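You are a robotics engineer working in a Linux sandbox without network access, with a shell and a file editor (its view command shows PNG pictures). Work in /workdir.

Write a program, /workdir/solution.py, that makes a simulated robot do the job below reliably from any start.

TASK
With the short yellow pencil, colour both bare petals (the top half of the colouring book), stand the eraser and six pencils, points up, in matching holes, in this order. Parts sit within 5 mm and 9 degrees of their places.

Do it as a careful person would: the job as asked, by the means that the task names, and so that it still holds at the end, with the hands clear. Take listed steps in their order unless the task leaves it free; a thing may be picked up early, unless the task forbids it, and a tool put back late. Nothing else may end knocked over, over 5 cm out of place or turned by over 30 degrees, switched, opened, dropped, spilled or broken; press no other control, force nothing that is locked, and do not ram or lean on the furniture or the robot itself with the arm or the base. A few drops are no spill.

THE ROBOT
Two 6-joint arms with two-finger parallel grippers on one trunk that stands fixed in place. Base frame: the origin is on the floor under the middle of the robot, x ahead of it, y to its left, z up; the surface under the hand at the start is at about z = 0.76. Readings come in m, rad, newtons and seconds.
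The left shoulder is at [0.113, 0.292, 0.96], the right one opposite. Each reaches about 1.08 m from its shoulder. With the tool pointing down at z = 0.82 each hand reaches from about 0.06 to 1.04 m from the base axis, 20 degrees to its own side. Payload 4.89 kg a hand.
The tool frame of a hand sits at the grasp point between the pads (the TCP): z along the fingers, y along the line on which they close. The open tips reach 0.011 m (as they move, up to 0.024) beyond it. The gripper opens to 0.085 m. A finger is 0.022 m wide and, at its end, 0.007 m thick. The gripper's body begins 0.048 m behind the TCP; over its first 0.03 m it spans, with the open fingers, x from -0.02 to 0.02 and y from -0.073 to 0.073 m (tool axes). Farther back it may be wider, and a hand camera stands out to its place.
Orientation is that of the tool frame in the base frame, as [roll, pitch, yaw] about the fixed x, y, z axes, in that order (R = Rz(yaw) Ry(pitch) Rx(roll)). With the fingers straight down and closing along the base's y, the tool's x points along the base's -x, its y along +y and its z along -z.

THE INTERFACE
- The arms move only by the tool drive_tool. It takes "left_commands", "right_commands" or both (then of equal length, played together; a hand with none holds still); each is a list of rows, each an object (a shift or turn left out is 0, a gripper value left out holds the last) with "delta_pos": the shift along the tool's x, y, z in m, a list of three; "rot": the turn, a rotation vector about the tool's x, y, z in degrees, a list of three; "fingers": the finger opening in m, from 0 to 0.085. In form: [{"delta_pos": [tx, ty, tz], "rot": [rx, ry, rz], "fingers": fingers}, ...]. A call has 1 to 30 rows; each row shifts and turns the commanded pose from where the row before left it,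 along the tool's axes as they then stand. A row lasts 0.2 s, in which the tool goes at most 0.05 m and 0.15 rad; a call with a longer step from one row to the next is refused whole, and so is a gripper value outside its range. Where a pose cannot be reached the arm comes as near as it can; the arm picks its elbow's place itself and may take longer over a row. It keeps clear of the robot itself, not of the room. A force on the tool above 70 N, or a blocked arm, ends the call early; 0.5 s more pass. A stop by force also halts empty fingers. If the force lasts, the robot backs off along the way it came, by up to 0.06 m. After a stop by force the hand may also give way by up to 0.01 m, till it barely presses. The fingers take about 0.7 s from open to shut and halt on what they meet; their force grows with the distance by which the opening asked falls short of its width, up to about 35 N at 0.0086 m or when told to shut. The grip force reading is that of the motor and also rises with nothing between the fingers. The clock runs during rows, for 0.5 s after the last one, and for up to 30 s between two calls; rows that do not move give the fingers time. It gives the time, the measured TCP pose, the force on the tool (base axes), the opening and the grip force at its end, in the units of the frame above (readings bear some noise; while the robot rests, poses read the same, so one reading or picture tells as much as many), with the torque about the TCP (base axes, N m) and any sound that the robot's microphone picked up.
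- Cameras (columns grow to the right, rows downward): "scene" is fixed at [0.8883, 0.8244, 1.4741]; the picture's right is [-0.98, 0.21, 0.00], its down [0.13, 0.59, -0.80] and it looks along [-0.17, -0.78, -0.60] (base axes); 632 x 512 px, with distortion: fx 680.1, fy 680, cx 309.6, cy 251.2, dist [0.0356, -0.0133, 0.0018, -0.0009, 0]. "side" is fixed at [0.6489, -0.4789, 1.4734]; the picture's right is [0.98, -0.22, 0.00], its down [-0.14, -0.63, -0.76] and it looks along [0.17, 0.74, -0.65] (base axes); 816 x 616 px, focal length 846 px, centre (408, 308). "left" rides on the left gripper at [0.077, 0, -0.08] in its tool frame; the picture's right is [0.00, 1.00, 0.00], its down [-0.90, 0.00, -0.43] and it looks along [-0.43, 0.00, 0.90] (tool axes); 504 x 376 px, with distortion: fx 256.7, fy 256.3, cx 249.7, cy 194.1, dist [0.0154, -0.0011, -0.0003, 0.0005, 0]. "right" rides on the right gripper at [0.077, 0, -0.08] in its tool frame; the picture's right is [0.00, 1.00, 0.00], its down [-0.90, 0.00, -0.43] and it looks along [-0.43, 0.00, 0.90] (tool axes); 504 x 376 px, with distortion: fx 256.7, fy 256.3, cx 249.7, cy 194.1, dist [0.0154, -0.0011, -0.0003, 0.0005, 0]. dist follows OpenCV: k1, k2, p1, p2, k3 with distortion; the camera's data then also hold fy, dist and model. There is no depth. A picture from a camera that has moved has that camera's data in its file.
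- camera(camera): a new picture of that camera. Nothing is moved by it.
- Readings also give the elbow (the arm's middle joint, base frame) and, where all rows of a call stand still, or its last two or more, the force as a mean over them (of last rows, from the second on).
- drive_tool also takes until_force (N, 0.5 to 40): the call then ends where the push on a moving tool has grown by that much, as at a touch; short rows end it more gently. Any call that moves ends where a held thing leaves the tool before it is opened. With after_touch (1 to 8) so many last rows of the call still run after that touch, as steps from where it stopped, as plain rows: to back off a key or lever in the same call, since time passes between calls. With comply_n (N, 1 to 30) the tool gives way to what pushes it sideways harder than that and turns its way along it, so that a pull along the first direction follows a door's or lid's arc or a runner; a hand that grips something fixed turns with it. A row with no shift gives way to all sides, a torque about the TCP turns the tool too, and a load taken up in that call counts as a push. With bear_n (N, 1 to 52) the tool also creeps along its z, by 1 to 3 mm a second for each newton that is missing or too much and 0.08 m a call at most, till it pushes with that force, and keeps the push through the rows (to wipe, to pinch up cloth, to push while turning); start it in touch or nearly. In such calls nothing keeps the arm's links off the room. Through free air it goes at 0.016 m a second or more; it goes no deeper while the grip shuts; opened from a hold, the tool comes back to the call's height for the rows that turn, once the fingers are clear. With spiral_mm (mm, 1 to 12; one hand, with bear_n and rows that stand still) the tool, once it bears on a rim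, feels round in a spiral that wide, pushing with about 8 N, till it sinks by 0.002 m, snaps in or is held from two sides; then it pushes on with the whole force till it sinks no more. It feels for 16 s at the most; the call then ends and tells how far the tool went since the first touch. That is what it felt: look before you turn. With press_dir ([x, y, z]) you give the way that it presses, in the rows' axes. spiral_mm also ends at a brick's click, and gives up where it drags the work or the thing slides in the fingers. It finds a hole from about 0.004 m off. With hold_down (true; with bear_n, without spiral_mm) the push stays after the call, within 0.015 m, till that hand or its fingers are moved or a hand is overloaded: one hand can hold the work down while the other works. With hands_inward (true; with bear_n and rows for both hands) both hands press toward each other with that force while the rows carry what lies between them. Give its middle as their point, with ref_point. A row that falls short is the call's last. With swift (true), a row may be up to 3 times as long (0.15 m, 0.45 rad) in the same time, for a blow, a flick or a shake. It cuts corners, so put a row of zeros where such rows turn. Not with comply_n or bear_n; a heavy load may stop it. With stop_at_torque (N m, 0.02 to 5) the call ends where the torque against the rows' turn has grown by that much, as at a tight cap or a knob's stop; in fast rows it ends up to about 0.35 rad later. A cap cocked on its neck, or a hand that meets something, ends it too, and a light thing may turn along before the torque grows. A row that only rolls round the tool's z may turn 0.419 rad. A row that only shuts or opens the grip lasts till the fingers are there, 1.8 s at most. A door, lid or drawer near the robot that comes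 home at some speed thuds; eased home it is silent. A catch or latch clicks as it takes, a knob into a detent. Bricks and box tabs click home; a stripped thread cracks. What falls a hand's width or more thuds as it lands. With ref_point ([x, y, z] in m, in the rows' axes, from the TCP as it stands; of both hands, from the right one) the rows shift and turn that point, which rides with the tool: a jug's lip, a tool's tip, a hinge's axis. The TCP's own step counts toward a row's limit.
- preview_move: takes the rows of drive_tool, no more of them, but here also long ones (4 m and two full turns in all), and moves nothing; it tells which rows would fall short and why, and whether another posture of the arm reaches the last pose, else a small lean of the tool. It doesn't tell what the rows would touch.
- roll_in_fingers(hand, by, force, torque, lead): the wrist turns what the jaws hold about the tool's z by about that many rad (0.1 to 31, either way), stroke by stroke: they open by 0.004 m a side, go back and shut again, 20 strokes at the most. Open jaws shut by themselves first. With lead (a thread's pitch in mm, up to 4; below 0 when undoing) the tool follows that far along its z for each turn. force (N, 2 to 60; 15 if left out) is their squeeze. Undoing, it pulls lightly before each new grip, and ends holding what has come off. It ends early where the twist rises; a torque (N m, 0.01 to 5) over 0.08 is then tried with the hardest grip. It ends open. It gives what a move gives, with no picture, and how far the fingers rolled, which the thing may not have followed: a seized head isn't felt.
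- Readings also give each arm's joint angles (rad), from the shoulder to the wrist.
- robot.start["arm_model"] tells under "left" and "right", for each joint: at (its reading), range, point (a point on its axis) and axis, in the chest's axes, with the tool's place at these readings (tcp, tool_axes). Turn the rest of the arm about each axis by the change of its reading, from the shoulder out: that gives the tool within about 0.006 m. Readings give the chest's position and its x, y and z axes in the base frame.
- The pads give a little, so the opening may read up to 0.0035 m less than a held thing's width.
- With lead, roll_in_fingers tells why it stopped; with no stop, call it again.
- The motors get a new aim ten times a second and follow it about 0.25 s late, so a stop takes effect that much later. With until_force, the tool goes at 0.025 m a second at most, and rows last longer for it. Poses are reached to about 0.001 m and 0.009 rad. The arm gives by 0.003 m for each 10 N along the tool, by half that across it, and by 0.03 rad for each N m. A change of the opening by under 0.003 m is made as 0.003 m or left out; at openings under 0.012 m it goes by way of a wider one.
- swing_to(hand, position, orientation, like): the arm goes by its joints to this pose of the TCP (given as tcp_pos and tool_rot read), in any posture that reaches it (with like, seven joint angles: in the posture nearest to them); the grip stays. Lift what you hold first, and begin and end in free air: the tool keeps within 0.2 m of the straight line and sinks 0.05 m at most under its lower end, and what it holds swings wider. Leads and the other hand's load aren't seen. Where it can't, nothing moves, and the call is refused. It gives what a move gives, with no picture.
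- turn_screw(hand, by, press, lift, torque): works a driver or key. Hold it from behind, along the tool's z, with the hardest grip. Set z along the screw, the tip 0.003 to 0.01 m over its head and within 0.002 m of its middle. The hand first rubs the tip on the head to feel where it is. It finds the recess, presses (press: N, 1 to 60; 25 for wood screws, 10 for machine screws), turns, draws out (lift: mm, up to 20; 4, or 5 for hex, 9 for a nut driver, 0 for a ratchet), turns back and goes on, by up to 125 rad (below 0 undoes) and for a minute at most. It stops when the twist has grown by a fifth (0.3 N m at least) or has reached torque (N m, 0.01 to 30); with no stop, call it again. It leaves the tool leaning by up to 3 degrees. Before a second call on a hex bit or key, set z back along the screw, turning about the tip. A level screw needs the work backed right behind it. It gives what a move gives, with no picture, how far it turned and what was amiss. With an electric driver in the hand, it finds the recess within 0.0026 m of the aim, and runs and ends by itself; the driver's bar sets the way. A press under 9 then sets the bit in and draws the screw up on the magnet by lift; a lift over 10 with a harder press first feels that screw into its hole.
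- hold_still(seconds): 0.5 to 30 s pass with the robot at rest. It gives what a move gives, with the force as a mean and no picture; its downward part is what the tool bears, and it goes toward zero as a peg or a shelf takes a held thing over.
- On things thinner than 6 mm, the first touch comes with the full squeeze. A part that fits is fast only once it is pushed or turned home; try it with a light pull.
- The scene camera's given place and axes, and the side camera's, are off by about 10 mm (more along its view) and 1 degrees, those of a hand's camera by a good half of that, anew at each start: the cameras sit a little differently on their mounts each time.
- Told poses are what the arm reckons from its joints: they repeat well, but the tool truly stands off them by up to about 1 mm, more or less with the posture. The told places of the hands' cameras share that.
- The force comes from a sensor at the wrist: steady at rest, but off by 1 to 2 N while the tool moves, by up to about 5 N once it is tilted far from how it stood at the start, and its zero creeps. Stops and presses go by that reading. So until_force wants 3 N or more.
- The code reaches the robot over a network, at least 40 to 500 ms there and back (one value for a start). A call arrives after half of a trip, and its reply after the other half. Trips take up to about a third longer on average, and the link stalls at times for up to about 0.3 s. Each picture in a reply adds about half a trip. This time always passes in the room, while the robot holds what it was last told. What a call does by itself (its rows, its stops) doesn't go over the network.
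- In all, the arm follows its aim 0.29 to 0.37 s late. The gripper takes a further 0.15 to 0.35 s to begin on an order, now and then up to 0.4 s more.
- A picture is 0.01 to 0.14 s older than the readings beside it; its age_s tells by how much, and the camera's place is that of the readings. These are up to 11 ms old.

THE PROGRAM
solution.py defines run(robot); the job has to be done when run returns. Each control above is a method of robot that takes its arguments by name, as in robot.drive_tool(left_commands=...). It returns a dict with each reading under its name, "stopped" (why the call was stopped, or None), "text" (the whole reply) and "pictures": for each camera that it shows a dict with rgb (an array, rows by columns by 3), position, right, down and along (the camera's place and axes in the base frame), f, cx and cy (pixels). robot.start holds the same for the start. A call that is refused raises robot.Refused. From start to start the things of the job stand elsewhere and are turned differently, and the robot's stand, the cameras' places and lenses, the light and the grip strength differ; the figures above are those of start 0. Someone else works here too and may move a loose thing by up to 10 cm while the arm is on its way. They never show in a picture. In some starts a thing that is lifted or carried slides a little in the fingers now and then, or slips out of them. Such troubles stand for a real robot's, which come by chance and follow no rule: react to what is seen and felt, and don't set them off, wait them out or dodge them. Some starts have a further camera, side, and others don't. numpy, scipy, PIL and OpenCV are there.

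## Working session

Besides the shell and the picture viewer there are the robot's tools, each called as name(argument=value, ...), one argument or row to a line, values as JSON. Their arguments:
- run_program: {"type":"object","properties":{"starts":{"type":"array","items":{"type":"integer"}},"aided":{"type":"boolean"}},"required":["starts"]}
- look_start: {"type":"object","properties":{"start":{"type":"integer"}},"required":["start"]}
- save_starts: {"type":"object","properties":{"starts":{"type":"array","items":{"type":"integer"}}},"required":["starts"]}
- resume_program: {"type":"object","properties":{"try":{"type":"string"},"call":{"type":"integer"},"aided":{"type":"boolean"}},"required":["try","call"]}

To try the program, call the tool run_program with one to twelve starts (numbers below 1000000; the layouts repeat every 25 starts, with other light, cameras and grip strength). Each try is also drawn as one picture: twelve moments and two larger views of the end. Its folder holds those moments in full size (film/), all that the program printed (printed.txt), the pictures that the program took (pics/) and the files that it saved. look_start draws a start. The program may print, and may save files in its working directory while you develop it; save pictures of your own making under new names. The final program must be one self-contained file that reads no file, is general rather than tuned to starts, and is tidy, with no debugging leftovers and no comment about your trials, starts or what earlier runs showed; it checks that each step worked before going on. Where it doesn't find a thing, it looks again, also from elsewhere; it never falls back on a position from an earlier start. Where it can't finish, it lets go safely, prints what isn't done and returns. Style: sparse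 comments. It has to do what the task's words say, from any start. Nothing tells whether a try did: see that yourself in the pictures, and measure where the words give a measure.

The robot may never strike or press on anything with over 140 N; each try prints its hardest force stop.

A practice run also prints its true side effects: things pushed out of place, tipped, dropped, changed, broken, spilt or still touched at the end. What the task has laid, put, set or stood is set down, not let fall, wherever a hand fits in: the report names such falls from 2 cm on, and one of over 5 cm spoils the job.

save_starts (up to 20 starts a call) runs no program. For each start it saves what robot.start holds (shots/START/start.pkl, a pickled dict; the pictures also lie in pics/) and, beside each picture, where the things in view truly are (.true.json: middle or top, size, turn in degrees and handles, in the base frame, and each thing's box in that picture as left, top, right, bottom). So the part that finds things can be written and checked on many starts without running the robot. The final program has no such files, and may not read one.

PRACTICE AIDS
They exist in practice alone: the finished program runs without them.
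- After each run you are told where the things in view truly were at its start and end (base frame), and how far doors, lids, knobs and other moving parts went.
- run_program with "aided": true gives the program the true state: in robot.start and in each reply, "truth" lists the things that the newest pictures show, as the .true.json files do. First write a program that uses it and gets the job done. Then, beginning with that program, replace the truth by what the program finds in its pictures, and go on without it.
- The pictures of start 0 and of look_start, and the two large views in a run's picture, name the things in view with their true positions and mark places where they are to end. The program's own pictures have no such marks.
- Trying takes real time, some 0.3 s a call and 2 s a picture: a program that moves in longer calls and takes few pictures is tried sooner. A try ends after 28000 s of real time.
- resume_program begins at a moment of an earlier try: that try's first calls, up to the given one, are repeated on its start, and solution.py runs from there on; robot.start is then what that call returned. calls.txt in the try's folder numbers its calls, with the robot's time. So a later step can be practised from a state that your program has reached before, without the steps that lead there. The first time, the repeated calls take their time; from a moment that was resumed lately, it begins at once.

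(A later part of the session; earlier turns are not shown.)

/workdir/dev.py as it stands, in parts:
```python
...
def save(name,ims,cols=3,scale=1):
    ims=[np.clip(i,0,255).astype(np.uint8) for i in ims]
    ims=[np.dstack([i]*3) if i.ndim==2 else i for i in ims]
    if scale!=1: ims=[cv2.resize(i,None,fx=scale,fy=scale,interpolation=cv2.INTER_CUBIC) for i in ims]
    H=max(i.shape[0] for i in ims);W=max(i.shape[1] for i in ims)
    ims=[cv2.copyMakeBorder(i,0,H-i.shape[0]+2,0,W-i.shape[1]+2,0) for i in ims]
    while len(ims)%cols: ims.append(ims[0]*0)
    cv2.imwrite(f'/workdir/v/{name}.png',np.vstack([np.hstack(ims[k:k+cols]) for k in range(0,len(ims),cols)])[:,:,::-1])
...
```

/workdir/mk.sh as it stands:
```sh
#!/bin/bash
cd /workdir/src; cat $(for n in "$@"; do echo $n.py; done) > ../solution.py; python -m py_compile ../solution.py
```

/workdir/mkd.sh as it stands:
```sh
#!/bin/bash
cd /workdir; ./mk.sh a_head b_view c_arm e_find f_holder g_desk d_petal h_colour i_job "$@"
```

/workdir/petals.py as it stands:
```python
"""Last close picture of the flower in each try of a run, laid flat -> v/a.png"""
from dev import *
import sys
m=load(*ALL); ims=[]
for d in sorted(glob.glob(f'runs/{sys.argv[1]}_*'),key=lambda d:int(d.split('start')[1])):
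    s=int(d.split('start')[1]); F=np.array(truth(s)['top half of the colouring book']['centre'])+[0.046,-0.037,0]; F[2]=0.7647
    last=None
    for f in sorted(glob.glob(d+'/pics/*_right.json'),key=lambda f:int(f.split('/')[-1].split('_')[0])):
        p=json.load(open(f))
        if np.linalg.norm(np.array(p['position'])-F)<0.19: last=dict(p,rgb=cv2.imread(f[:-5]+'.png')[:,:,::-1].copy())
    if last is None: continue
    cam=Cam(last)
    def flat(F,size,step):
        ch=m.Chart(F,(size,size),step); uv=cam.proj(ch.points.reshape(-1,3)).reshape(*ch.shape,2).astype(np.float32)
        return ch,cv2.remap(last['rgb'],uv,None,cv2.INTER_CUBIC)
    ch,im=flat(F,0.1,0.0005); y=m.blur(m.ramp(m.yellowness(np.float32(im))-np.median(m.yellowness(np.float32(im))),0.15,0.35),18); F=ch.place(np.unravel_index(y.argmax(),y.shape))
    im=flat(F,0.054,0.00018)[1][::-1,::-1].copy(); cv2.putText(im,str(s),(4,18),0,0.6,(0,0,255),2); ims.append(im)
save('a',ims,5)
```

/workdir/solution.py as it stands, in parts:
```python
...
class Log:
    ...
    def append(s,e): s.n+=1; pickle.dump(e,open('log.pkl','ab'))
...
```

```bash
cd /workdir && ./mkd.sh && cp solution.py final_v3.py && rm -rf src_050 && cp -r src src_050 && awk 'length>120' solution.py; grep -n "open(\|pickle\|imwrite\|truth\|debug\|trace" solution.py; diff final_v2.py solution.py
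```

```text
361c361,363
<         """Whether the pose lies well inside the joints' ranges."""
---
>         """Whether the pose lies well inside the joints' ranges, and short of the other arm."""
>         if -self.side * self.outward(place) > 1.1:
>             return False
564c566,567
<         return cv2.remap(image, col + a * sin + b * cos, row + a * cos - b * sin, cv2.INTER_LINEAR).mean(1)
---
>         cells = col + a * sin + b * cos, row + a * cos - b * sin
>         return cv2.remap(image, *cells, cv2.INTER_LINEAR, borderMode=cv2.BORDER_REPLICATE).mean(1)
825c828
<         self.page, self.holder, self.lying = page, holder, {}
---
>         self.page, self.holder, self.lying, self.shunned = page, holder, {}, []
836a840,843
>         bare = largest_patch(cv2.morphologyEx(np.uint8(~self.clutter), cv2.MORPH_OPEN, disc(10)) > 0)
>         if not bare.any():
>             raise Trouble("the desk's top is unclear")
>         self.front = chart.points[bare][:, 0].min() + 0.012
858c865
<         """Find a loose thing, passing over the others, the holder and the pictures on lids; True if it is there."""
---
>         """Find a loose thing on the desk, passing over the others, the holder and pictures on lids; True if found."""
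860a868
>         free &= chart.points[..., 0] > self.front
877,880d884
<     def shun(self, place):
<         """Keep a place where something went wrong from counting as bare."""
<         self.clutter |= within(self.chart.points, place, 0.0, 0.05, 0.05)
< 
894c898
<         """Places with bare desk round them, the roomy and near ones first."""
---
>         """Places with bare desk round them, the roomy and near ones first, those of mishaps last."""
898a903
>         merit -= 0.1 * sum(within(places, place, 0.0, 0.15, 0.15) for place in self.shunned)
1177c1182
<                 self.desk.shun(trouble.place)
---
>                 self.desk.shunned.append(trouble.place)
1299,1306c1304,1313
<         """Look for a lying thing in one picture, at the height that it turns out to have."""
<         for size in (0.3, 0.14):
<             chart = Chart([*near[:2], self.desk.floor(near) + kind.face], (size, size), size / 400 + 0.0002)
<             if view is None or not self.desk.spot(kind, *view.sample(chart.points), chart, near - view.pose()[0]):
<                 self.desk.lying.pop(kind, None)
<                 return False
<             near = self.desk.lying[kind].place
<         return True
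---
>         """Look for a lying thing in one picture: close by, then farther round; a find is measured once more."""
>         def spot(place, size, least):
>             chart = Chart([*place[:2], self.desk.floor(place) + kind.face], (size, size), size / 400 + 0.0002)
>             return self.desk.spot(kind, *view.sample(chart.points), chart, place - view.pose()[0], least)
> 
>         for size, least in ((0.14, 0.6), (0.3, 0.35), (0.14, 0.35)) if view else ():
>             if spot(near, size, least) and spot(self.desk.lying[kind].place, 0.14, 0.35):
>                 return True
>         self.desk.lying.pop(kind, None)
>         return False
1381c1388
<             self.desk.shun(thing.place)
---
>             self.desk.shunned.append(thing.place)
1392c1399
<             self.desk.shun(thing.place)
---
>             self.desk.shunned.append(thing.place)
1534,1536c1541,1544
<             turns = (axes, attitude(thing.yaw, SLANT), attitude(arm.outward(spot) - SLANT, SLANT),
<                      attitude(thing.yaw + np.pi, 0.6), attitude(thing.yaw + np.pi, -0.6))
<             return (all(arm.gets_down_to(place, other, 1.3) for other in turns)
---
>             poses = [(place, axes)] + [(place, attitude(thing.yaw + np.pi, tilt)) for tilt in (0.6, -0.6)]
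>             poses += [upright_pose(kind, spot - heading(yaw) * back, yaw)
>                       for yaw in (thing.yaw, arm.outward(spot) - SLANT) for back in (0, 0.025)]
>             return (all(arm.gets_down_to(*pose) for pose in poses)
1585a1594,1602
>     def stand_up(self, kind):
>         """Get a lying thing upright into the hand; a spot where this fails is shunned."""
>         staged = self.bring_to_stage(kind)
>         try:
>             self.take_upright(kind, self.upend(kind, staged.yaw))
>         except Trouble:
>             self.desk.shunned.append(staged.place)
>             raise
> 
1669c1686
<                 self.take_upright(kind, self.upend(kind, self.bring_to_stage(kind).yaw))
---
>                 self.stand_up(kind)
```

run_program(
  starts=[125,126,127,130,133,135,137,139,140,141,142,146],
)

```text
start 125: the program ran to its end; ended at 1117 s after 668 calls; force stops 0; side effects: none; picture: runs/050_start125/film.png
truly, at the start (base frame, m): short yellow pencil middle [0.868, 0.254, 0.763], turned 178.0 degrees; top half of the colouring book middle [0.896, -0.031, 0.764], turned to -0.0 degrees (shut 0.0, open 178.0); white eraser middle [0.926, 0.187, 0.766], turned -119.0 degrees; short red pencil middle [0.775, 0.155, 0.763], turned -15.0 degrees; short green pencil middle [0.906, 0.133, 0.763], turned -179.0 degrees; short blue pencil middle [0.835, 0.212, 0.763], turned -6.0 degrees; short grey pencil middle [0.665, 0.207, 0.763], turned -112.0 degrees; worn orange pencil middle [0.733, 0.116, 0.763], turned 4.0 degrees; rubber stamp middle [0.81, 0.59, 0.798], turned -82.0 degrees; pencil tin lid middle [0.823, 0.39, 0.778], turned to -0.0 degrees (shut 0.0, open 112.0); blue pencil tin middle [0.825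, 0.39, 0.768], turned -90.0 degrees; pearl hair pin middle [0.793, -0.252, 0.763], turned -20.0 degrees; sharpener switch middle [0.842, -0.372, 0.87], slid to 0.0 (shut 0.0, open 0.016)
truly, at the end (base frame, m): short yellow pencil middle [1.012, 0.245, 0.814], turned 2.0 degrees; top half of the colouring book middle [0.897, -0.032, 0.764], turned to -0.0 degrees (shut 0.0, open 178.0); white eraser middle [1.013, 0.122, 0.801], turned -68.0 degrees; short red pencil middle [1.012, 0.226, 0.814], turned 90.0 degrees; short green pencil middle [1.012, 0.206, 0.814], turned 65.0 degrees; short blue pencil middle [1.012, 0.185, 0.814], turned 84.0 degrees; short grey pencil middle [1.012, 0.165, 0.814], turned 89.0 degrees; worn orange pencil middle [1.012, 0.145, 0.808], turned 138.0 degrees; rubber stamp middle [0.81, 0.59, 0.798], turned -82.0 degrees
truly, parts that move: top half of the colouring book turns from 0 (shut) to 178 (open) degrees: -0 at the start, -0 to -0 on the way, -0 at the end; pencil tin lid turns from 0 (shut) to 112 (open) degrees: -0 at the start, -0 to -0 on the way, -0 at the end; sharpener switch slides from 0 (shut) to 16 (open) mm: 0 at the start, 0 to 0 on the way, 0 at the end; shavings drawer slides from 0 (shut) to 42 (open) mm: 0 at the start, 0 to 0 on the way, 0 at the end; ink pad lid turns from 0 (shut) to 112 (open) degrees: -0 at the start, -0 to -0 on the way, -0 at the end
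stow: missed the red pencil
Done.

start 126: the program ran to its end; ended at 1340 s after 806 calls; force stops 0; side effects: none; picture: runs/050_start126/film.png
truly, at the start (base frame, m): short yellow pencil middle [0.612, -0.134, 0.763], turned 122.0 degrees; top half of the colouring book middle [0.796, -0.231, 0.764], turned to -0.0 degrees (shut 0.0, open 178.0); white eraser middle [0.609, 0.13, 0.766], turned 142.0 degrees; short red pencil middle [0.718, 0.032, 0.763], turned -16.0 degrees; short green pencil middle [0.844, -0.029, 0.763], turned -120.0 degrees; short blue pencil middle [0.784, 0.04, 0.763], turned -89.0 degrees; short grey pencil middle [0.604, -0.003, 0.763], turned 100.0 degrees; worn orange pencil middle [0.78, -0.083, 0.765], turned -58.0 degrees; pencil tin lid middle [0.723, 0.19, 0.778], turned to -0.0 degrees (shut 0.0, open 112.0); rubber stamp middle [0.71, 0.39, 0.798], turned -82.0 degrees; colouring book middle [0.794, -0.214, 0.761], turned -90.0 degrees; blue pencil tin middle [0.725, 0.19, 0.768], turned -90.0 degrees; pearl hair pin middle [0.782, -0.361, 0.763], turned -90.0 degrees; red fabric rose middle [0.832, -0.389, 0.783], turned -90.0 degrees; pearl hair pin middle [0.693, -0.452, 0.763], turned -20.0 degrees; white fabric blossom middle [0.792, -0.431, 0.769], turned -90.0 degrees
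truly, at the end (base frame, m): short yellow pencil middle [0.913, 0.046, 0.814], turned 114.0 degrees; top half of the colouring book middle [0.796, -0.232, 0.764], turned to -0.0 degrees (shut 0.0, open 178.0); white eraser middle [0.911, -0.078, 0.801], turned -108.0 degrees; short red pencil middle [0.912, 0.026, 0.814], turned 19.0 degrees; short green pencil middle [0.912, 0.006, 0.814], turned 121.0 degrees; short blue pencil middle [0.911, -0.014, 0.814], turned 86.0 degrees; short grey pencil middle [0.912, -0.034, 0.814], turned 52.0 degrees; worn orange pencil middle [0.912, -0.054, 0.808], turned 137.0 degrees; sharpener switch middle [0.742, -0.572, 0.87], slid to 0.0 (shut 0.0, open 0.016); electric pencil sharpener middle [0.715, -0.58, 0.812], turned -90.0 degrees; shavings drawer middle [0.697, -0.58, 0.784], slid to 0.0 (shut 0.0, open 0.042); pearl hair pin middle [0.693, -0.452, 0.763], turned -20.0 degrees; rubber stamp middle [0.71, 0.39, 0.798], turned -82.0 degrees; pearl hair pin middle [0.782, -0.361, 0.763], turned -90.0 degrees
truly, parts that move: top half of the colouring book turns from 0 (shut) to 178 (open) degrees: -0 at the start, -0 to -0 on the way, -0 at the end; pencil tin lid turns from 0 (shut) to 112 (open) degrees: -0 at the start, -0 to -0 on the way, -0 at the end; shavings drawer slides from 0 (shut) to 42 (open) mm: 0 at the start, 0 to 0 on the way, 0 at the end; ink pad lid turns from 0 (shut) to 112 (open) degrees: -0 at the start, -0 to -0 on the way, -0 at the end; sharpener switch slides from 0 (shut) to 16 (open) mm: 0 at the start, 0 to 0 on the way, 0 at the end
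stow: the red pencil did not go into its hole
stow: the yellow pencil slipped from the fingers
stow: the yellow pencil slipped from the fingers
Done.

start 127: the program ran to its end; ended at 1178 s after 715 calls; force stops 0; side effects: none; picture: runs/050_start127/film.png
truly, at the start (base frame, m): short yellow pencil middle [0.88, 0.009, 0.768], turned 85.0 degrees; top half of the colouring book middle [0.896, -0.031, 0.764], turned to -0.0 degrees (shut 0.0, open 178.0); white eraser middle [0.706, 0.156, 0.766], turned -61.0 degrees; short red pencil middle [0.694, 0.285, 0.763], turned 93.0 degrees; short green pencil middle [0.901, 0.154, 0.763], turned -163.0 degrees; short blue pencil middle [0.819, 0.209, 0.763], turned 11.0 degrees; short grey pencil middle [0.71, 0.004, 0.763], turned 86.0 degrees; worn orange pencil middle [0.843, 0.105, 0.763], turned 17.0 degrees; pearl hair pin middle [0.793, -0.252, 0.763], turned -20.0 degrees; pearl hair pin middle [0.882, -0.161, 0.763], turned -90.0 degrees; sharpener switch middle [0.842, -0.372, 0.87], slid to 0.0 (shut 0.0, open 0.016); colouring book middle [0.894, -0.014, 0.761], turned -90.0 degrees; white fabric blossom middle [0.892, -0.231, 0.769], turned -90.0 degrees; electric pencil sharpener middle [0.815, -0.38, 0.812], turned -90.0 degrees; red fabric rose middle [0.932, -0.189, 0.783], turned -90.0 degrees; shavings drawer middle [0.797, -0.38, 0.784], slid to 0.0 (shut 0.0, open 0.042)
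truly, at the end (base frame, m): short yellow pencil middle [1.012, 0.246, 0.814], turned 175.0 degrees; top half of the colouring book middle [0.896, -0.032, 0.764], turned to -0.0 degrees (shut 0.0, open 178.0); white eraser middle [1.012, 0.122, 0.801], turned -91.0 degrees; short red pencil middle [1.012, 0.225, 0.814], turned 83.0 degrees; short green pencil middle [1.012, 0.205, 0.814], turned 80.0 degrees; short blue pencil middle [1.012, 0.185, 0.814], turned 116.0 degrees; short grey pencil middle [1.012, 0.165, 0.814], turned 149.0 degrees; worn orange pencil middle [1.012, 0.146, 0.808], turned 141.0 degrees; rubber stamp middle [0.81, 0.59, 0.798], turned -82.0 degrees
truly, parts that move: top half of the colouring book turns from 0 (shut) to 178 (open) degrees: -0 at the start, -0 to -0 on the way, -0 at the end; sharpener switch slides from 0 (shut) to 16 (open) mm: 0 at the start, 0 to 0 on the way, 0 at the end; shavings drawer slides from 0 (shut) to 42 (open) mm: 0 at the start, 0 to 0 on the way, 0 at the end; pencil tin lid turns from 0 (shut) to 112 (open) degrees: -0 at the start, -0 to -0 on the way, -0 at the end; ink pad lid turns from 0 (shut) to 112 (open) degrees: -0 at the start, -0 to -0 on the way, -0 at the end
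colour: missed the yellow pencil
stow: the grey pencil slipped from the fingers
stow: the yellow pencil slipped from the fingers
Done.

start 130: the program ran to its end; ended at 1093 s after 659 calls; force stops 0; side effects: none; picture: runs/050_start130/film.png
truly, at the start (base frame, m): short yellow pencil middle [0.675, -0.051, 0.763], turned -75.0 degrees; top half of the colouring book middle [0.846, -0.081, 0.764], turned to -0.0 degrees (shut 0.0, open 178.0); white eraser middle [0.67, 0.105, 0.766], turned -95.0 degrees; short red pencil middle [0.75, 0.121, 0.763], turned -7.0 degrees; short green pencil middle [0.869, 0.103, 0.763], turned 150.0 degrees; short blue pencil middle [0.787, 0.186, 0.763], turned -173.0 degrees; short grey pencil middle [0.678, 0.2, 0.763], turned 152.0 degrees; worn orange pencil middle [0.749, 0.071, 0.763], turned 6.0 degrees; pencil tin lid middle [0.773, 0.34, 0.778], turned to -0.0 degrees (shut 0.0, open 112.0); blue pencil tin middle [0.775, 0.34, 0.768], turned -90.0 degrees; rubber stamp middle [0.76, 0.54, 0.798], turned -82.0 degrees; pearl hair pin middle [0.743, -0.302, 0.763], turned -20.0 degrees; sharpener switch middle [0.792, -0.422, 0.87], slid to 0.0 (shut 0.0, open 0.016); pearl hair pin middle [0.832, -0.211, 0.763], turned -90.0 degrees; electric pencil sharpener middle [0.765, -0.43, 0.812], turned -90.0 degrees
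truly, at the end (base frame, m): short yellow pencil middle [0.962, 0.195, 0.814], turned 176.0 degrees; top half of the colouring book middle [0.846, -0.081, 0.764], turned to -0.0 degrees (shut 0.0, open 178.0); white eraser middle [0.963, 0.072, 0.801], turned -71.0 degrees; short red pencil middle [0.962, 0.176, 0.814], turned 79.0 degrees; short green pencil middle [0.962, 0.156, 0.814], turned 76.0 degrees; short blue pencil middle [0.962, 0.136, 0.814], turned 84.0 degrees; short grey pencil middle [0.962, 0.115, 0.814], turned 99.0 degrees; worn orange pencil middle [0.962, 0.096, 0.808], turned 153.0 degrees; rubber stamp middle [0.76, 0.54, 0.798], turned -82.0 degrees; shavings drawer middle [0.747, -0.43, 0.784], slid to 0.0 (shut 0.0, open 0.042); electric pencil sharpener middle [0.765, -0.43, 0.812], turned -90.0 degrees; sharpener switch middle [0.792, -0.422, 0.87], slid to 0.0 (shut 0.0, open 0.016); pearl hair pin middle [0.743, -0.302, 0.763], turned -20.0 degrees; pencil tin lid middle [0.773, 0.34, 0.778], turned to -0.0 degrees (shut 0.0, open 112.0)
truly, parts that move: top half of the colouring book turns from 0 (shut) to 178 (open) degrees: -0 at the start, -0 to -0 on the way, -0 at the end; pencil tin lid turns from 0 (shut) to 112 (open) degrees: -0 at the start, -0 to -0 on the way, -0 at the end; sharpener switch slides from 0 (shut) to 16 (open) mm: 0 at the start, 0 to 0 on the way, 0 at the end; shavings drawer slides from 0 (shut) to 42 (open) mm: 0 at the start, 0 to 0 on the way, 0 at the end; ink pad lid turns from 0 (shut) to 112 (open) degrees: -0 at the start, -0 to -0 on the way, -0 at the end
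stow: missed the orange pencil
Done.

start 133: the program ran to its end; ended at 1343 s after 674 calls; force stops 0; side effects: none; picture: runs/050_start133/film.png
truly, at the start (base frame, m): short yellow pencil middle [0.749, -0.178, 0.768], turned 50.0 degrees; top half of the colouring book middle [0.846, -0.231, 0.764], turned to -0.0 degrees (shut 0.0, open 178.0); white eraser middle [0.823, -0.05, 0.766], turned -152.0 degrees; short red pencil middle [0.685, -0.233, 0.763], turned -55.0 degrees; short green pencil middle [0.69, -0.156, 0.765], turned 25.0 degrees; short blue pencil middle [0.642, 0.021, 0.763], turned 79.0 degrees; short grey pencil middle [0.689, -0.053, 0.763], turned -14.0 degrees; worn orange pencil middle [0.865, 0.02, 0.763], turned 159.0 degrees; pearl hair pin middle [0.832, -0.361, 0.763], turned -90.0 degrees; colouring book middle [0.844, -0.214, 0.761], turned -90.0 degrees; pearl hair pin middle [0.743, -0.452, 0.763], turned -20.0 degrees; red fabric rose middle [0.882, -0.389, 0.783], turned -90.0 degrees; white fabric blossom middle [0.842, -0.431, 0.769], turned -90.0 degrees; pencil tin lid middle [0.773, 0.19, 0.778], turned to -0.0 degrees (shut 0.0, open 112.0); sharpener switch middle [0.792, -0.572, 0.87], slid to 0.0 (shut 0.0, open 0.016); blue pencil tin middle [0.775, 0.19, 0.768], turned -90.0 degrees
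truly, at the end (base frame, m): short yellow pencil middle [0.962, 0.046, 0.814], turned 114.0 degrees; top half of the colouring book middle [0.847, -0.231, 0.764], turned to -0.0 degrees (shut 0.0, open 178.0); white eraser middle [0.962, -0.078, 0.801], turned -93.0 degrees; short red pencil middle [0.962, 0.025, 0.814], turned 79.0 degrees; short green pencil middle [0.962, 0.005, 0.814], turned 88.0 degrees; short blue pencil middle [0.962, -0.014, 0.814], turned 88.0 degrees; short grey pencil middle [0.962, -0.035, 0.814], turned 90.0 degrees; worn orange pencil middle [0.962, -0.055, 0.808], turned 147.0 degrees; sharpener switch middle [0.792, -0.572, 0.87], slid to 0.0 (shut 0.0, open 0.016); shavings drawer middle [0.747, -0.58, 0.784], slid to 0.0 (shut 0.0, open 0.042); electric pencil sharpener middle [0.765, -0.58, 0.812], turned -90.0 degrees; pearl hair pin middle [0.743, -0.452, 0.763], turned -20.0 degrees; rubber stamp middle [0.76, 0.39, 0.798], turned -82.0 degrees
truly, parts that move: top half of the colouring book turns from 0 (shut) to 178 (open) degrees: -0 at the start, -0 to -0 on the way, -0 at the end; pencil tin lid turns from 0 (shut) to 112 (open) degrees: -0 at the start, -0 to -0 on the way, -0 at the end; sharpener switch slides from 0 (shut) to 16 (open) mm: 0 at the start, 0 to 0 on the way, 0 at the end; shavings drawer slides from 0 (shut) to 42 (open) mm: 0 at the start, 0 to 0 on the way, 0 at the end; ink pad lid turns from 0 (shut) to 112 (open) degrees: -0 at the start, -0 to -0 on the way, -0 at the end
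colour: the pencil has shifted in the fingers
stow: the yellow pencil slipped from the fingers
Done.

start 135: the program ran to its end; ended at 1147 s after 679 calls; force stops 0; side effects: none; picture: runs/050_start135/film.png
truly, at the start (base frame, m): short yellow pencil middle [0.863, 0.083, 0.763], turned -5.0 degrees; top half of the colouring book middle [0.846, -0.181, 0.764], turned to -0.0 degrees (shut 0.0, open 178.0); white eraser middle [0.675, -0.13, 0.766], turned 102.0 degrees; short red pencil middle [0.778, 0.042, 0.763], turned 5.0 degrees; short green pencil middle [0.868, 0.005, 0.763], turned -7.0 degrees; short blue pencil middle [0.685, 0.069, 0.763], turned -117.0 degrees; short grey pencil middle [0.788, 0.11, 0.763], turned 4.0 degrees; worn orange pencil middle [0.88, -0.033, 0.763], turned -170.0 degrees; pencil tin lid middle [0.773, 0.24, 0.778], turned to -0.0 degrees (shut 0.0, open 112.0); rubber stamp middle [0.76, 0.44, 0.798], turned -82.0 degrees; blue pencil tin middle [0.775, 0.24, 0.768], turned -90.0 degrees; sharpener switch middle [0.792, -0.522, 0.87], slid to 0.0 (shut 0.0, open 0.016); pearl hair pin middle [0.743, -0.402, 0.763], turned -20.0 degrees; electric pencil sharpener middle [0.765, -0.53, 0.812], turned -90.0 degrees; pearl hair pin middle [0.832, -0.311, 0.763], turned -90.0 degrees; shavings drawer middle [0.747, -0.53, 0.784], slid to 0.0 (shut 0.0, open 0.042)
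truly, at the end (base frame, m): short yellow pencil middle [0.962, 0.096, 0.814], turned 55.0 degrees; top half of the colouring book middle [0.846, -0.181, 0.764], turned to -0.0 degrees (shut 0.0, open 178.0); white eraser middle [0.962, -0.028, 0.801], turned -91.0 degrees; short red pencil middle [0.962, 0.076, 0.814], turned 133.0 degrees; short green pencil middle [0.962, 0.057, 0.814], turned 81.0 degrees; short blue pencil middle [0.962, 0.036, 0.814], turned 103.0 degrees; short grey pencil middle [0.962, 0.016, 0.814], turned 70.0 degrees; worn orange pencil middle [0.962, -0.004, 0.808], turned 157.0 degrees; shavings drawer middle [0.747, -0.53, 0.784], slid to 0.0 (shut 0.0, open 0.042); sharpener switch middle [0.792, -0.522, 0.87], slid to 0.0 (shut 0.0, open 0.016); electric pencil sharpener middle [0.765, -0.53, 0.812], turned -90.0 degrees; rubber stamp middle [0.76, 0.44, 0.798], turned -82.0 degrees; pearl hair pin middle [0.743, -0.402, 0.763], turned -20.0 degrees
truly, parts that move: top half of the colouring book turns from 0 (shut) to 178 (open) degrees: -0 at the start, -0 to -0 on the way, -0 at the end; pencil tin lid turns from 0 (shut) to 112 (open) degrees: -0 at the start, -0 to -0 on the way, -0 at the end; sharpener switch slides from 0 (shut) to 16 (open) mm: 0 at the start, 0 to 0 on the way, 0 at the end; shavings drawer slides from 0 (shut) to 42 (open) mm: 0 at the start, 0 to 0 on the way, 0 at the end; ink pad lid turns from 0 (shut) to 112 (open) degrees: -0 at the start, -0 to -0 on the way, -0 at the end
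Done.

start 137: the program ran to its end; ended at 1257 s after 749 calls; force stops 0; side effects: none; picture: runs/050_start137/film.png
truly, at the start (base frame, m): short yellow pencil middle [0.706, 0.074, 0.763], turned -145.0 degrees; top half of the colouring book middle [0.796, -0.081, 0.764], turned to -0.0 degrees (shut 0.0, open 178.0); white eraser middle [0.817, 0.126, 0.766], turned 78.0 degrees; short red pencil middle [0.688, 0.14, 0.763], turned -2.0 degrees; short green pencil middle [0.596, 0.072, 0.763], turned -99.0 degrees; short blue pencil middle [0.677, 0.171, 0.763], turned -1.0 degrees; short grey pencil middle [0.674, 0.213, 0.763], turned 25.0 degrees; worn orange pencil middle [0.673, 0.087, 0.763], turned 10.0 degrees; pearl hair pin middle [0.693, -0.302, 0.763], turned -20.0 degrees; pearl hair pin middle [0.782, -0.211, 0.763], turned -90.0 degrees; pencil tin lid middle [0.723, 0.34, 0.778], turned to -0.0 degrees (shut 0.0, open 112.0); colouring book middle [0.794, -0.064, 0.761], turned -90.0 degrees; blue pencil tin middle [0.725, 0.34, 0.768], turned -90.0 degrees; rubber stamp middle [0.71, 0.54, 0.798], turned -82.0 degrees; red fabric rose middle [0.832, -0.239, 0.783], turned -90.0 degrees; white fabric blossom middle [0.792, -0.281, 0.769], turned -90.0 degrees
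truly, at the end (base frame, m): short yellow pencil middle [0.912, 0.196, 0.814], turned -65.0 degrees; top half of the colouring book middle [0.797, -0.082, 0.764], turned to -0.0 degrees (shut 0.0, open 178.0); white eraser middle [0.913, 0.072, 0.801], turned -76.0 degrees; short red pencil middle [0.912, 0.176, 0.814], turned 90.0 degrees; short green pencil middle [0.912, 0.156, 0.814], turned 82.0 degrees; short blue pencil middle [0.912, 0.136, 0.814], turned 59.0 degrees; short grey pencil middle [0.912, 0.117, 0.814], turned 23.0 degrees; worn orange pencil middle [0.912, 0.096, 0.808], turned 178.0 degrees; rubber stamp middle [0.71, 0.54, 0.798], turned -82.0 degrees; sharpener switch middle [0.742, -0.422, 0.87], slid to 0.0 (shut 0.0, open 0.016); electric pencil sharpener middle [0.715, -0.43, 0.812], turned -90.0 degrees; shavings drawer middle [0.697, -0.43, 0.784], slid to 0.0 (shut 0.0, open 0.042); pearl hair pin middle [0.693, -0.302, 0.763], turned -20.0 degrees; pencil tin lid middle [0.723, 0.34, 0.778], turned to -0.0 degrees (shut 0.0, open 112.0); blue pencil tin middle [0.725, 0.34, 0.768], turned -90.0 degrees; plywood plaque middle [0.71, -0.745, 0.762], turned -84.0 degrees
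truly, parts that move: top half of the colouring book turns from 0 (shut) to 178 (open) degrees: -0 at the start, -0 to -0 on the way, -0 at the end; pencil tin lid turns from 0 (shut) to 112 (open) degrees: -0 at the start, -0 to -0 on the way, -0 at the end; sharpener switch slides from 0 (shut) to 16 (open) mm: 0 at the start, 0 to 0 on the way, 0 at the end; shavings drawer slides from 0 (shut) to 42 (open) mm: 0 at the start, 0 to 0 on the way, 0 at the end; ink pad lid turns from 0 (shut) to 112 (open) degrees: -0 at the start, -0 to -0 on the way, -0 at the end
colour: the pencil has shifted in the fingers
stow: the grey pencil slipped from the fingers
stow: the red pencil slipped from the fingers
Done.

start 139: the program ran to its end; ended at 1315 s after 662 calls; force stops 0; side effects: none; picture: runs/050_start139/film.png
truly, at the start (base frame, m): short yellow pencil middle [0.842, -0.055, 0.768], turned -116.0 degrees; top half of the colouring book middle [0.846, -0.081, 0.764], turned to -0.0 degrees (shut 0.0, open 178.0); white eraser middle [0.87, 0.105, 0.766], turned 42.0 degrees; short red pencil middle [0.776, 0.082, 0.763], turned 6.0 degrees; short green pencil middle [0.776, 0.185, 0.763], turned -25.0 degrees; short blue pencil middle [0.672, 0.128, 0.763], turned -87.0 degrees; short grey pencil middle [0.636, 0.23, 0.763], turned 145.0 degrees; worn orange pencil middle [0.644, -0.024, 0.763], turned 98.0 degrees; pearl hair pin middle [0.743, -0.302, 0.763], turned -20.0 degrees; pearl hair pin middle [0.832, -0.211, 0.763], turned -90.0 degrees; sharpener switch middle [0.792, -0.422, 0.87], slid to 0.0 (shut 0.0, open 0.016); pencil tin lid middle [0.773, 0.34, 0.778], turned to -0.0 degrees (shut 0.0, open 112.0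); white fabric blossom middle [0.842, -0.281, 0.769], turned -90.0 degrees; electric pencil sharpener middle [0.765, -0.43, 0.812], turned -90.0 degrees; red fabric rose middle [0.882, -0.239, 0.783], turned -90.0 degrees; colouring book middle [0.844, -0.064, 0.761], turned -90.0 degrees
truly, at the end (base frame, m): short yellow pencil middle [0.962, 0.197, 0.814], turned 175.0 degrees; top half of the colouring book middle [0.847, -0.081, 0.764], turned to -0.0 degrees (shut 0.0, open 178.0); white eraser middle [0.962, 0.073, 0.801], turned -83.0 degrees; short red pencil middle [0.962, 0.176, 0.814], turned 80.0 degrees; short green pencil middle [0.962, 0.157, 0.814], turned 105.0 degrees; short blue pencil middle [0.962, 0.136, 0.814], turned 80.0 degrees; short grey pencil middle [0.963, 0.116, 0.814], turned 56.0 degrees; worn orange pencil middle [0.962, 0.096, 0.808], turned 143.0 degrees; rubber stamp middle [0.76, 0.54, 0.798], turned -82.0 degrees; shavings drawer middle [0.747, -0.43, 0.784], slid to 0.0 (shut 0.0, open 0.042); electric pencil sharpener middle [0.765, -0.43, 0.812], turned -90.0 degrees; sharpener switch middle [0.792, -0.422, 0.87], slid to 0.0 (shut 0.0, open 0.016); pearl hair pin middle [0.743, -0.302, 0.763], turned -20.0 degrees
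truly, parts that move: top half of the colouring book turns from 0 (shut) to 178 (open) degrees: -0 at the start, -0 to -0 on the way, -0 at the end; sharpener switch slides from 0 (shut) to 16 (open) mm: 0 at the start, 0 to 0 on the way, 0 at the end; pencil tin lid turns from 0 (shut) to 112 (open) degrees: -0 at the start, -0 to -0 on the way, -0 at the end; shavings drawer slides from 0 (shut) to 42 (open) mm: 0 at the start, 0 to 0 on the way, 0 at the end; ink pad lid turns from 0 (shut) to 112 (open) degrees: -0 at the start, -0 to -0 on the way, -0 at the end
colour: missed the yellow pencil
Done.

start 140: the program ran to its end; ended at 1129 s after 672 calls; force stops 0; side effects: none; picture: runs/050_start140/film.png
truly, at the start (base frame, m): short yellow pencil middle [0.786, 0.005, 0.767], turned -106.0 degrees; top half of the colouring book middle [0.896, -0.131, 0.764], turned to -0.0 degrees (shut 0.0, open 178.0); white eraser middle [0.904, 0.145, 0.766], turned 105.0 degrees; short red pencil middle [0.678, 0.117, 0.763], turned -16.0 degrees; short green pencil middle [0.678, -0.009, 0.763], turned 34.0 degrees; short blue pencil middle [0.798, 0.121, 0.763], turned 9.0 degrees; short grey pencil middle [0.826, 0.164, 0.763], turned 9.0 degrees; worn orange pencil middle [0.904, 0.053, 0.763], turned 62.0 degrees; rubber stamp middle [0.81, 0.49, 0.798], turned -82.0 degrees; pearl hair pin middle [0.793, -0.352, 0.763], turned -20.0 degrees; pearl hair pin middle [0.882, -0.261, 0.763], turned -90.0 degrees; sharpener switch middle [0.842, -0.472, 0.87], slid to 0.0 (shut 0.0, open 0.016); pencil tin lid middle [0.823, 0.29, 0.778], turned to -0.0 degrees (shut 0.0, open 112.0); colouring book middle [0.894, -0.114, 0.761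], turned -90.0 degrees; blue pencil tin middle [0.825, 0.29, 0.768], turned -90.0 degrees; red fabric rose middle [0.932, -0.289, 0.783], turned -90.0 degrees
truly, at the end (base frame, m): short yellow pencil middle [1.012, 0.145, 0.814], turned -65.0 degrees; top half of the colouring book middle [0.896, -0.132, 0.764], turned to -0.0 degrees (shut 0.0, open 178.0); white eraser middle [1.013, 0.022, 0.801], turned -74.0 degrees; short red pencil middle [1.012, 0.125, 0.814], turned 71.0 degrees; short green pencil middle [1.012, 0.106, 0.814], turned 79.0 degrees; short blue pencil middle [1.012, 0.086, 0.814], turned 48.0 degrees; short grey pencil middle [1.012, 0.066, 0.814], turned 23.0 degrees; worn orange pencil middle [1.012, 0.045, 0.808], turned 160.0 degrees; shavings drawer middle [0.797, -0.48, 0.784], slid to 0.0 (shut 0.0, open 0.042); electric pencil sharpener middle [0.815, -0.48, 0.812], turned -90.0 degrees; sharpener switch middle [0.842, -0.472, 0.87], slid to 0.0 (shut 0.0, open 0.016); rubber stamp middle [0.81, 0.49, 0.798], turned -82.0 degrees
truly, parts that move: top half of the colouring book turns from 0 (shut) to 178 (open) degrees: -0 at the start, -0 to -0 on the way, -0 at the end; sharpener switch slides from 0 (shut) to 16 (open) mm: 0 at the start, 0 to 0 on the way, 0 at the end; pencil tin lid turns from 0 (shut) to 112 (open) degrees: -0 at the start, -0 to -0 on the way, -0 at the end; shavings drawer slides from 0 (shut) to 42 (open) mm: 0 at the start, 0 to 0 on the way, 0 at the end; ink pad lid turns from 0 (shut) to 112 (open) degrees: -0 at the start, -0 to -0 on the way, -0 at the end
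Done.

start 141: the program ran to its end; ended at 1313 s after 702 calls; force stops 0; side effects: none; picture: runs/050_start141/film.png
truly, at the start (base frame, m): short yellow pencil middle [0.714, 0.023, 0.768], turned -104.0 degrees; top half of the colouring book middle [0.796, -0.081, 0.764], turned to -0.0 degrees (shut 0.0, open 178.0); white eraser middle [0.747, 0.138, 0.766], turned 13.0 degrees; short red pencil middle [0.611, -0.13, 0.763], turned 171.0 degrees; short green pencil middle [0.8, 0.075, 0.763], turned 31.0 degrees; short blue pencil middle [0.717, 0.227, 0.763], turned -179.0 degrees; short grey pencil middle [0.574, 0.145, 0.763], turned -14.0 degrees; worn orange pencil middle [0.634, 0.024, 0.763], turned 98.0 degrees; pencil tin lid middle [0.723, 0.34, 0.778], turned to -0.0 degrees (shut 0.0, open 112.0); blue pencil tin middle [0.725, 0.34, 0.768], turned -90.0 degrees; sharpener switch middle [0.742, -0.422, 0.87], slid to 0.0 (shut 0.0, open 0.016); pearl hair pin middle [0.693, -0.302, 0.763], turned -20.0 degrees; electric pencil sharpener middle [0.715, -0.43, 0.812], turned -90.0 degrees; pearl hair pin middle [0.782, -0.211, 0.763], turned -90.0 degrees; white fabric blossom middle [0.792, -0.281, 0.769], turned -90.0 degrees; shavings drawer middle [0.697, -0.43, 0.784], slid to 0.0 (shut 0.0, open 0.042)
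truly, at the end (base frame, m): short yellow pencil middle [0.912, 0.195, 0.814], turned -125.0 degrees; top half of the colouring book middle [0.797, -0.081, 0.764], turned to -0.0 degrees (shut 0.0, open 178.0); white eraser middle [0.912, 0.072, 0.801], turned -96.0 degrees; short red pencil middle [0.912, 0.176, 0.814], turned 86.0 degrees; short green pencil middle [0.912, 0.156, 0.814], turned 86.0 degrees; short blue pencil middle [0.912, 0.135, 0.814], turned 59.0 degrees; short grey pencil middle [0.912, 0.115, 0.814], turned 94.0 degrees; worn orange pencil middle [0.912, 0.095, 0.808], turned 158.0 degrees; rubber stamp middle [0.71, 0.54, 0.798], turned -82.0 degrees; sharpener switch middle [0.742, -0.422, 0.87], slid to 0.0 (shut 0.0, open 0.016); electric pencil sharpener middle [0.715, -0.43, 0.812], turned -90.0 degrees; shavings drawer middle [0.697, -0.43, 0.784], slid to 0.0 (shut 0.0, open 0.042); pearl hair pin middle [0.693, -0.302, 0.763], turned -20.0 degrees; pencil tin lid middle [0.723, 0.34, 0.778], turned to -0.0 degrees (shut 0.0, open 112.0); blue pencil tin middle [0.725, 0.34, 0.768], turned -90.0 degrees; plywood plaque middle [0.71, -0.745, 0.762], turned -84.0 degrees
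truly, parts that move: top half of the colouring book turns from 0 (shut) to 178 (open) degrees: -0 at the start, -0 to -0 on the way, -0 at the end; pencil tin lid turns from 0 (shut) to 112 (open) degrees: -0 at the start, -0 to -0 on the way, -0 at the end; sharpener switch slides from 0 (shut) to 16 (open) mm: 0 at the start, 0 to 0 on the way, 0 at the end; shavings drawer slides from 0 (shut) to 42 (open) mm: 0 at the start, 0 to 0 on the way, 0 at the end
stow: the orange pencil has shifted in the fingers
stow: missed the yellow pencil
Done.

start 142: the program ran to its end; ended at 1388 s after 721 calls; force stops 0; side effects: none; picture: runs/050_start142/film.png
truly, at the start (base frame, m): short yellow pencil middle [0.715, -0.078, 0.767], turned 153.0 degrees; top half of the colouring book middle [0.846, -0.131, 0.764], turned to -0.0 degrees (shut 0.0, open 178.0); white eraser middle [0.737, 0.069, 0.766], turned 138.0 degrees; short red pencil middle [0.806, 0.155, 0.763], turned 178.0 degrees; short green pencil middle [0.849, 0.031, 0.763], turned 30.0 degrees; short blue pencil middle [0.78, 0.125, 0.763], turned -2.0 degrees; short grey pencil middle [0.638, 0.148, 0.763], turned -101.0 degrees; worn orange pencil middle [0.614, -0.069, 0.763], turned -132.0 degrees; pencil tin lid middle [0.773, 0.29, 0.778], turned to -0.0 degrees (shut 0.0, open 112.0); blue pencil tin middle [0.775, 0.29, 0.768], turned -90.0 degrees; pearl hair pin middle [0.832, -0.261, 0.763], turned -90.0 degrees; colouring book middle [0.844, -0.114, 0.761], turned -90.0 degrees; pearl hair pin middle [0.743, -0.352, 0.763], turned -20.0 degrees; rubber stamp middle [0.76, 0.49, 0.798], turned -82.0 degrees; red fabric rose middle [0.882, -0.289, 0.783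], turned -90.0 degrees; white fabric blossom middle [0.842, -0.331, 0.769], turned -90.0 degrees
truly, at the end (base frame, m): short yellow pencil middle [0.962, 0.146, 0.814], turned 59.0 degrees; top half of the colouring book middle [0.847, -0.131, 0.764], turned to -0.0 degrees (shut 0.0, open 178.0); white eraser middle [0.962, 0.022, 0.801], turned -94.0 degrees; short red pencil middle [0.961, 0.126, 0.814], turned 108.0 degrees; short green pencil middle [0.961, 0.106, 0.814], turned 70.0 degrees; short blue pencil middle [0.961, 0.086, 0.814], turned 85.0 degrees; short grey pencil middle [0.961, 0.066, 0.814], turned 88.0 degrees; worn orange pencil middle [0.961, 0.046, 0.808], turned 123.0 degrees; shavings drawer middle [0.747, -0.48, 0.784], slid to 0.0 (shut 0.0, open 0.042); electric pencil sharpener middle [0.765, -0.48, 0.812], turned -90.0 degrees; sharpener switch middle [0.792, -0.472, 0.87], slid to 0.0 (shut 0.0, open 0.016); rubber stamp middle [0.76, 0.49, 0.798], turned -82.0 degrees; pearl hair pin middle [0.743, -0.352, 0.763], turned -20.0 degrees
truly, parts that move: top half of the colouring book turns from 0 (shut) to 178 (open) degrees: -0 at the start, -0 to -0 on the way, -0 at the end; pencil tin lid turns from 0 (shut) to 112 (open) degrees: -0 at the start, -0 to -0 on the way, -0 at the end; sharpener switch slides from 0 (shut) to 16 (open) mm: 0 at the start, 0 to 0 on the way, 0 at the end; shavings drawer slides from 0 (shut) to 42 (open) mm: 0 at the start, 0 to 0 on the way, 0 at the end; ink pad lid turns from 0 (shut) to 112 (open) degrees: -0 at the start, -0 to -0 on the way, -0 at the end
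stow: the eraser slipped from the fingers
take_upright: the eraser did not stay upright
Done.

start 146: the program ran to its end; ended at 1420 s after 789 calls; force stops 0; side effects: none; picture: runs/050_start146/film.png
truly, at the start (base frame, m): short yellow pencil middle [0.735, 0.036, 0.768], turned 120.0 degrees; top half of the colouring book middle [0.846, -0.081, 0.764], turned to -0.0 degrees (shut 0.0, open 178.0); white eraser middle [0.859, 0.142, 0.766], turned -90.0 degrees; short red pencil middle [0.691, 0.149, 0.763], turned -56.0 degrees; short green pencil middle [0.786, 0.101, 0.763], turned -6.0 degrees; short blue pencil middle [0.782, 0.178, 0.763], turned 2.0 degrees; short grey pencil middle [0.779, 0.216, 0.763], turned -18.0 degrees; worn orange pencil middle [0.654, 0.063, 0.763], turned 164.0 degrees; pencil tin lid middle [0.773, 0.34, 0.778], turned to -0.0 degrees (shut 0.0, open 112.0); rubber stamp middle [0.76, 0.54, 0.798], turned -82.0 degrees; blue pencil tin middle [0.775, 0.34, 0.768], turned -90.0 degrees; pearl hair pin middle [0.743, -0.302, 0.763], turned -20.0 degrees; sharpener switch middle [0.792, -0.422, 0.87], slid to 0.0 (shut 0.0, open 0.016); pearl hair pin middle [0.832, -0.211, 0.763], turned -90.0 degrees; pencil shaving middle [0.926, 0.265, 0.767], turned 120.0 degrees; pencil shaving middle [0.935, 0.284, 0.767], turned 50.0 degrees
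truly, at the end (base frame, m): short yellow pencil middle [0.963, 0.196, 0.814], turned -5.0 degrees; top half of the colouring book middle [0.846, -0.082, 0.764], turned to -0.0 degrees (shut 0.0, open 178.0); white eraser middle [0.963, 0.073, 0.801], turned -55.0 degrees; short red pencil middle [0.963, 0.176, 0.814], turned -3.0 degrees; short green pencil middle [0.963, 0.156, 0.814], turned 16.0 degrees; short blue pencil middle [0.962, 0.136, 0.814], turned 29.0 degrees; short grey pencil middle [0.963, 0.116, 0.814], turned 65.0 degrees; worn orange pencil middle [0.962, 0.096, 0.808], turned -112.0 degrees; rubber stamp middle [0.76, 0.54, 0.798], turned -82.0 degrees; shavings drawer middle [0.747, -0.43, 0.784], slid to 0.0 (shut 0.0, open 0.042); electric pencil sharpener middle [0.765, -0.43, 0.812], turned -90.0 degrees; sharpener switch middle [0.792, -0.422, 0.87], slid to 0.0 (shut 0.0, open 0.016); pearl hair pin middle [0.743, -0.302, 0.763], turned -20.0 degrees
truly, parts that move: top half of the colouring book turns from 0 (shut) to 178 (open) degrees: -0 at the start, -0 to -0 on the way, -0 at the end; pencil tin lid turns from 0 (shut) to 112 (open) degrees: -0 at the start, -0 to -0 on the way, -0 at the end; sharpener switch slides from 0 (shut) to 16 (open) mm: 0 at the start, 0 to 0 on the way, 0 at the end; shavings drawer slides from 0 (shut) to 42 (open) mm: 0 at the start, 0 to 0 on the way, 0 at the end; ink pad lid turns from 0 (shut) to 112 (open) degrees: -0 at the start, -0 to -0 on the way, -0 at the end
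colour: the pencil has shifted in the fingers
stow: the orange pencil slipped from the fingers
stow: the orange pencil slipped from the fingers
stow: the blue pencil was not there
stow: the blue pencil was not there
stow: the green pencil has shifted in the fingers
stow: the green pencil slipped from the fingers
Done.
```

```bash
cd /workdir && python petals.py 050 && cat > t77.py <<'E'
from dev import *
import os
ims=[]
for d in sorted(glob.glob('runs/050_*')):
    s=int(d.split('start')[1])
    f=sorted(glob.glob(d+'/pics/*_left.png'),key=lambda f:int(os.path.basename(f).split('_')[0]))[-1]
    i=cv2.imread(f)[:,:,::-1][120:330,130:380]; i=cv2.resize(i[::-1,::-1],None,fx=1.5,fy=1.5,interpolation=cv2.INTER_CUBIC); cv2.putText(i,str(s),(4,18),0,0.6,(255,0,0),2); ims.append(i)
save('b',ims,4)
E
python t77.py; cmp solution.py final_v3.py && echo same; for d in runs/050_*; do echo $d $(grep -c slipped $d/printed.txt) $(grep -c missed $d/printed.txt) $(grep -c shifted $d/printed.txt); done
```

```text
same
runs/050_start125 0 1 0
runs/050_start126 2 0 0
runs/050_start127 2 1 0
runs/050_start130 0 1 0
runs/050_start133 1 0 1
runs/050_start135 0 0 0
runs/050_start137 2 0 1
runs/050_start139 0 1 0
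runs/050_start140 0 0 0
runs/050_start141 0 1 1
runs/050_start142 1 0 0
runs/050_start146 3 0 2
```

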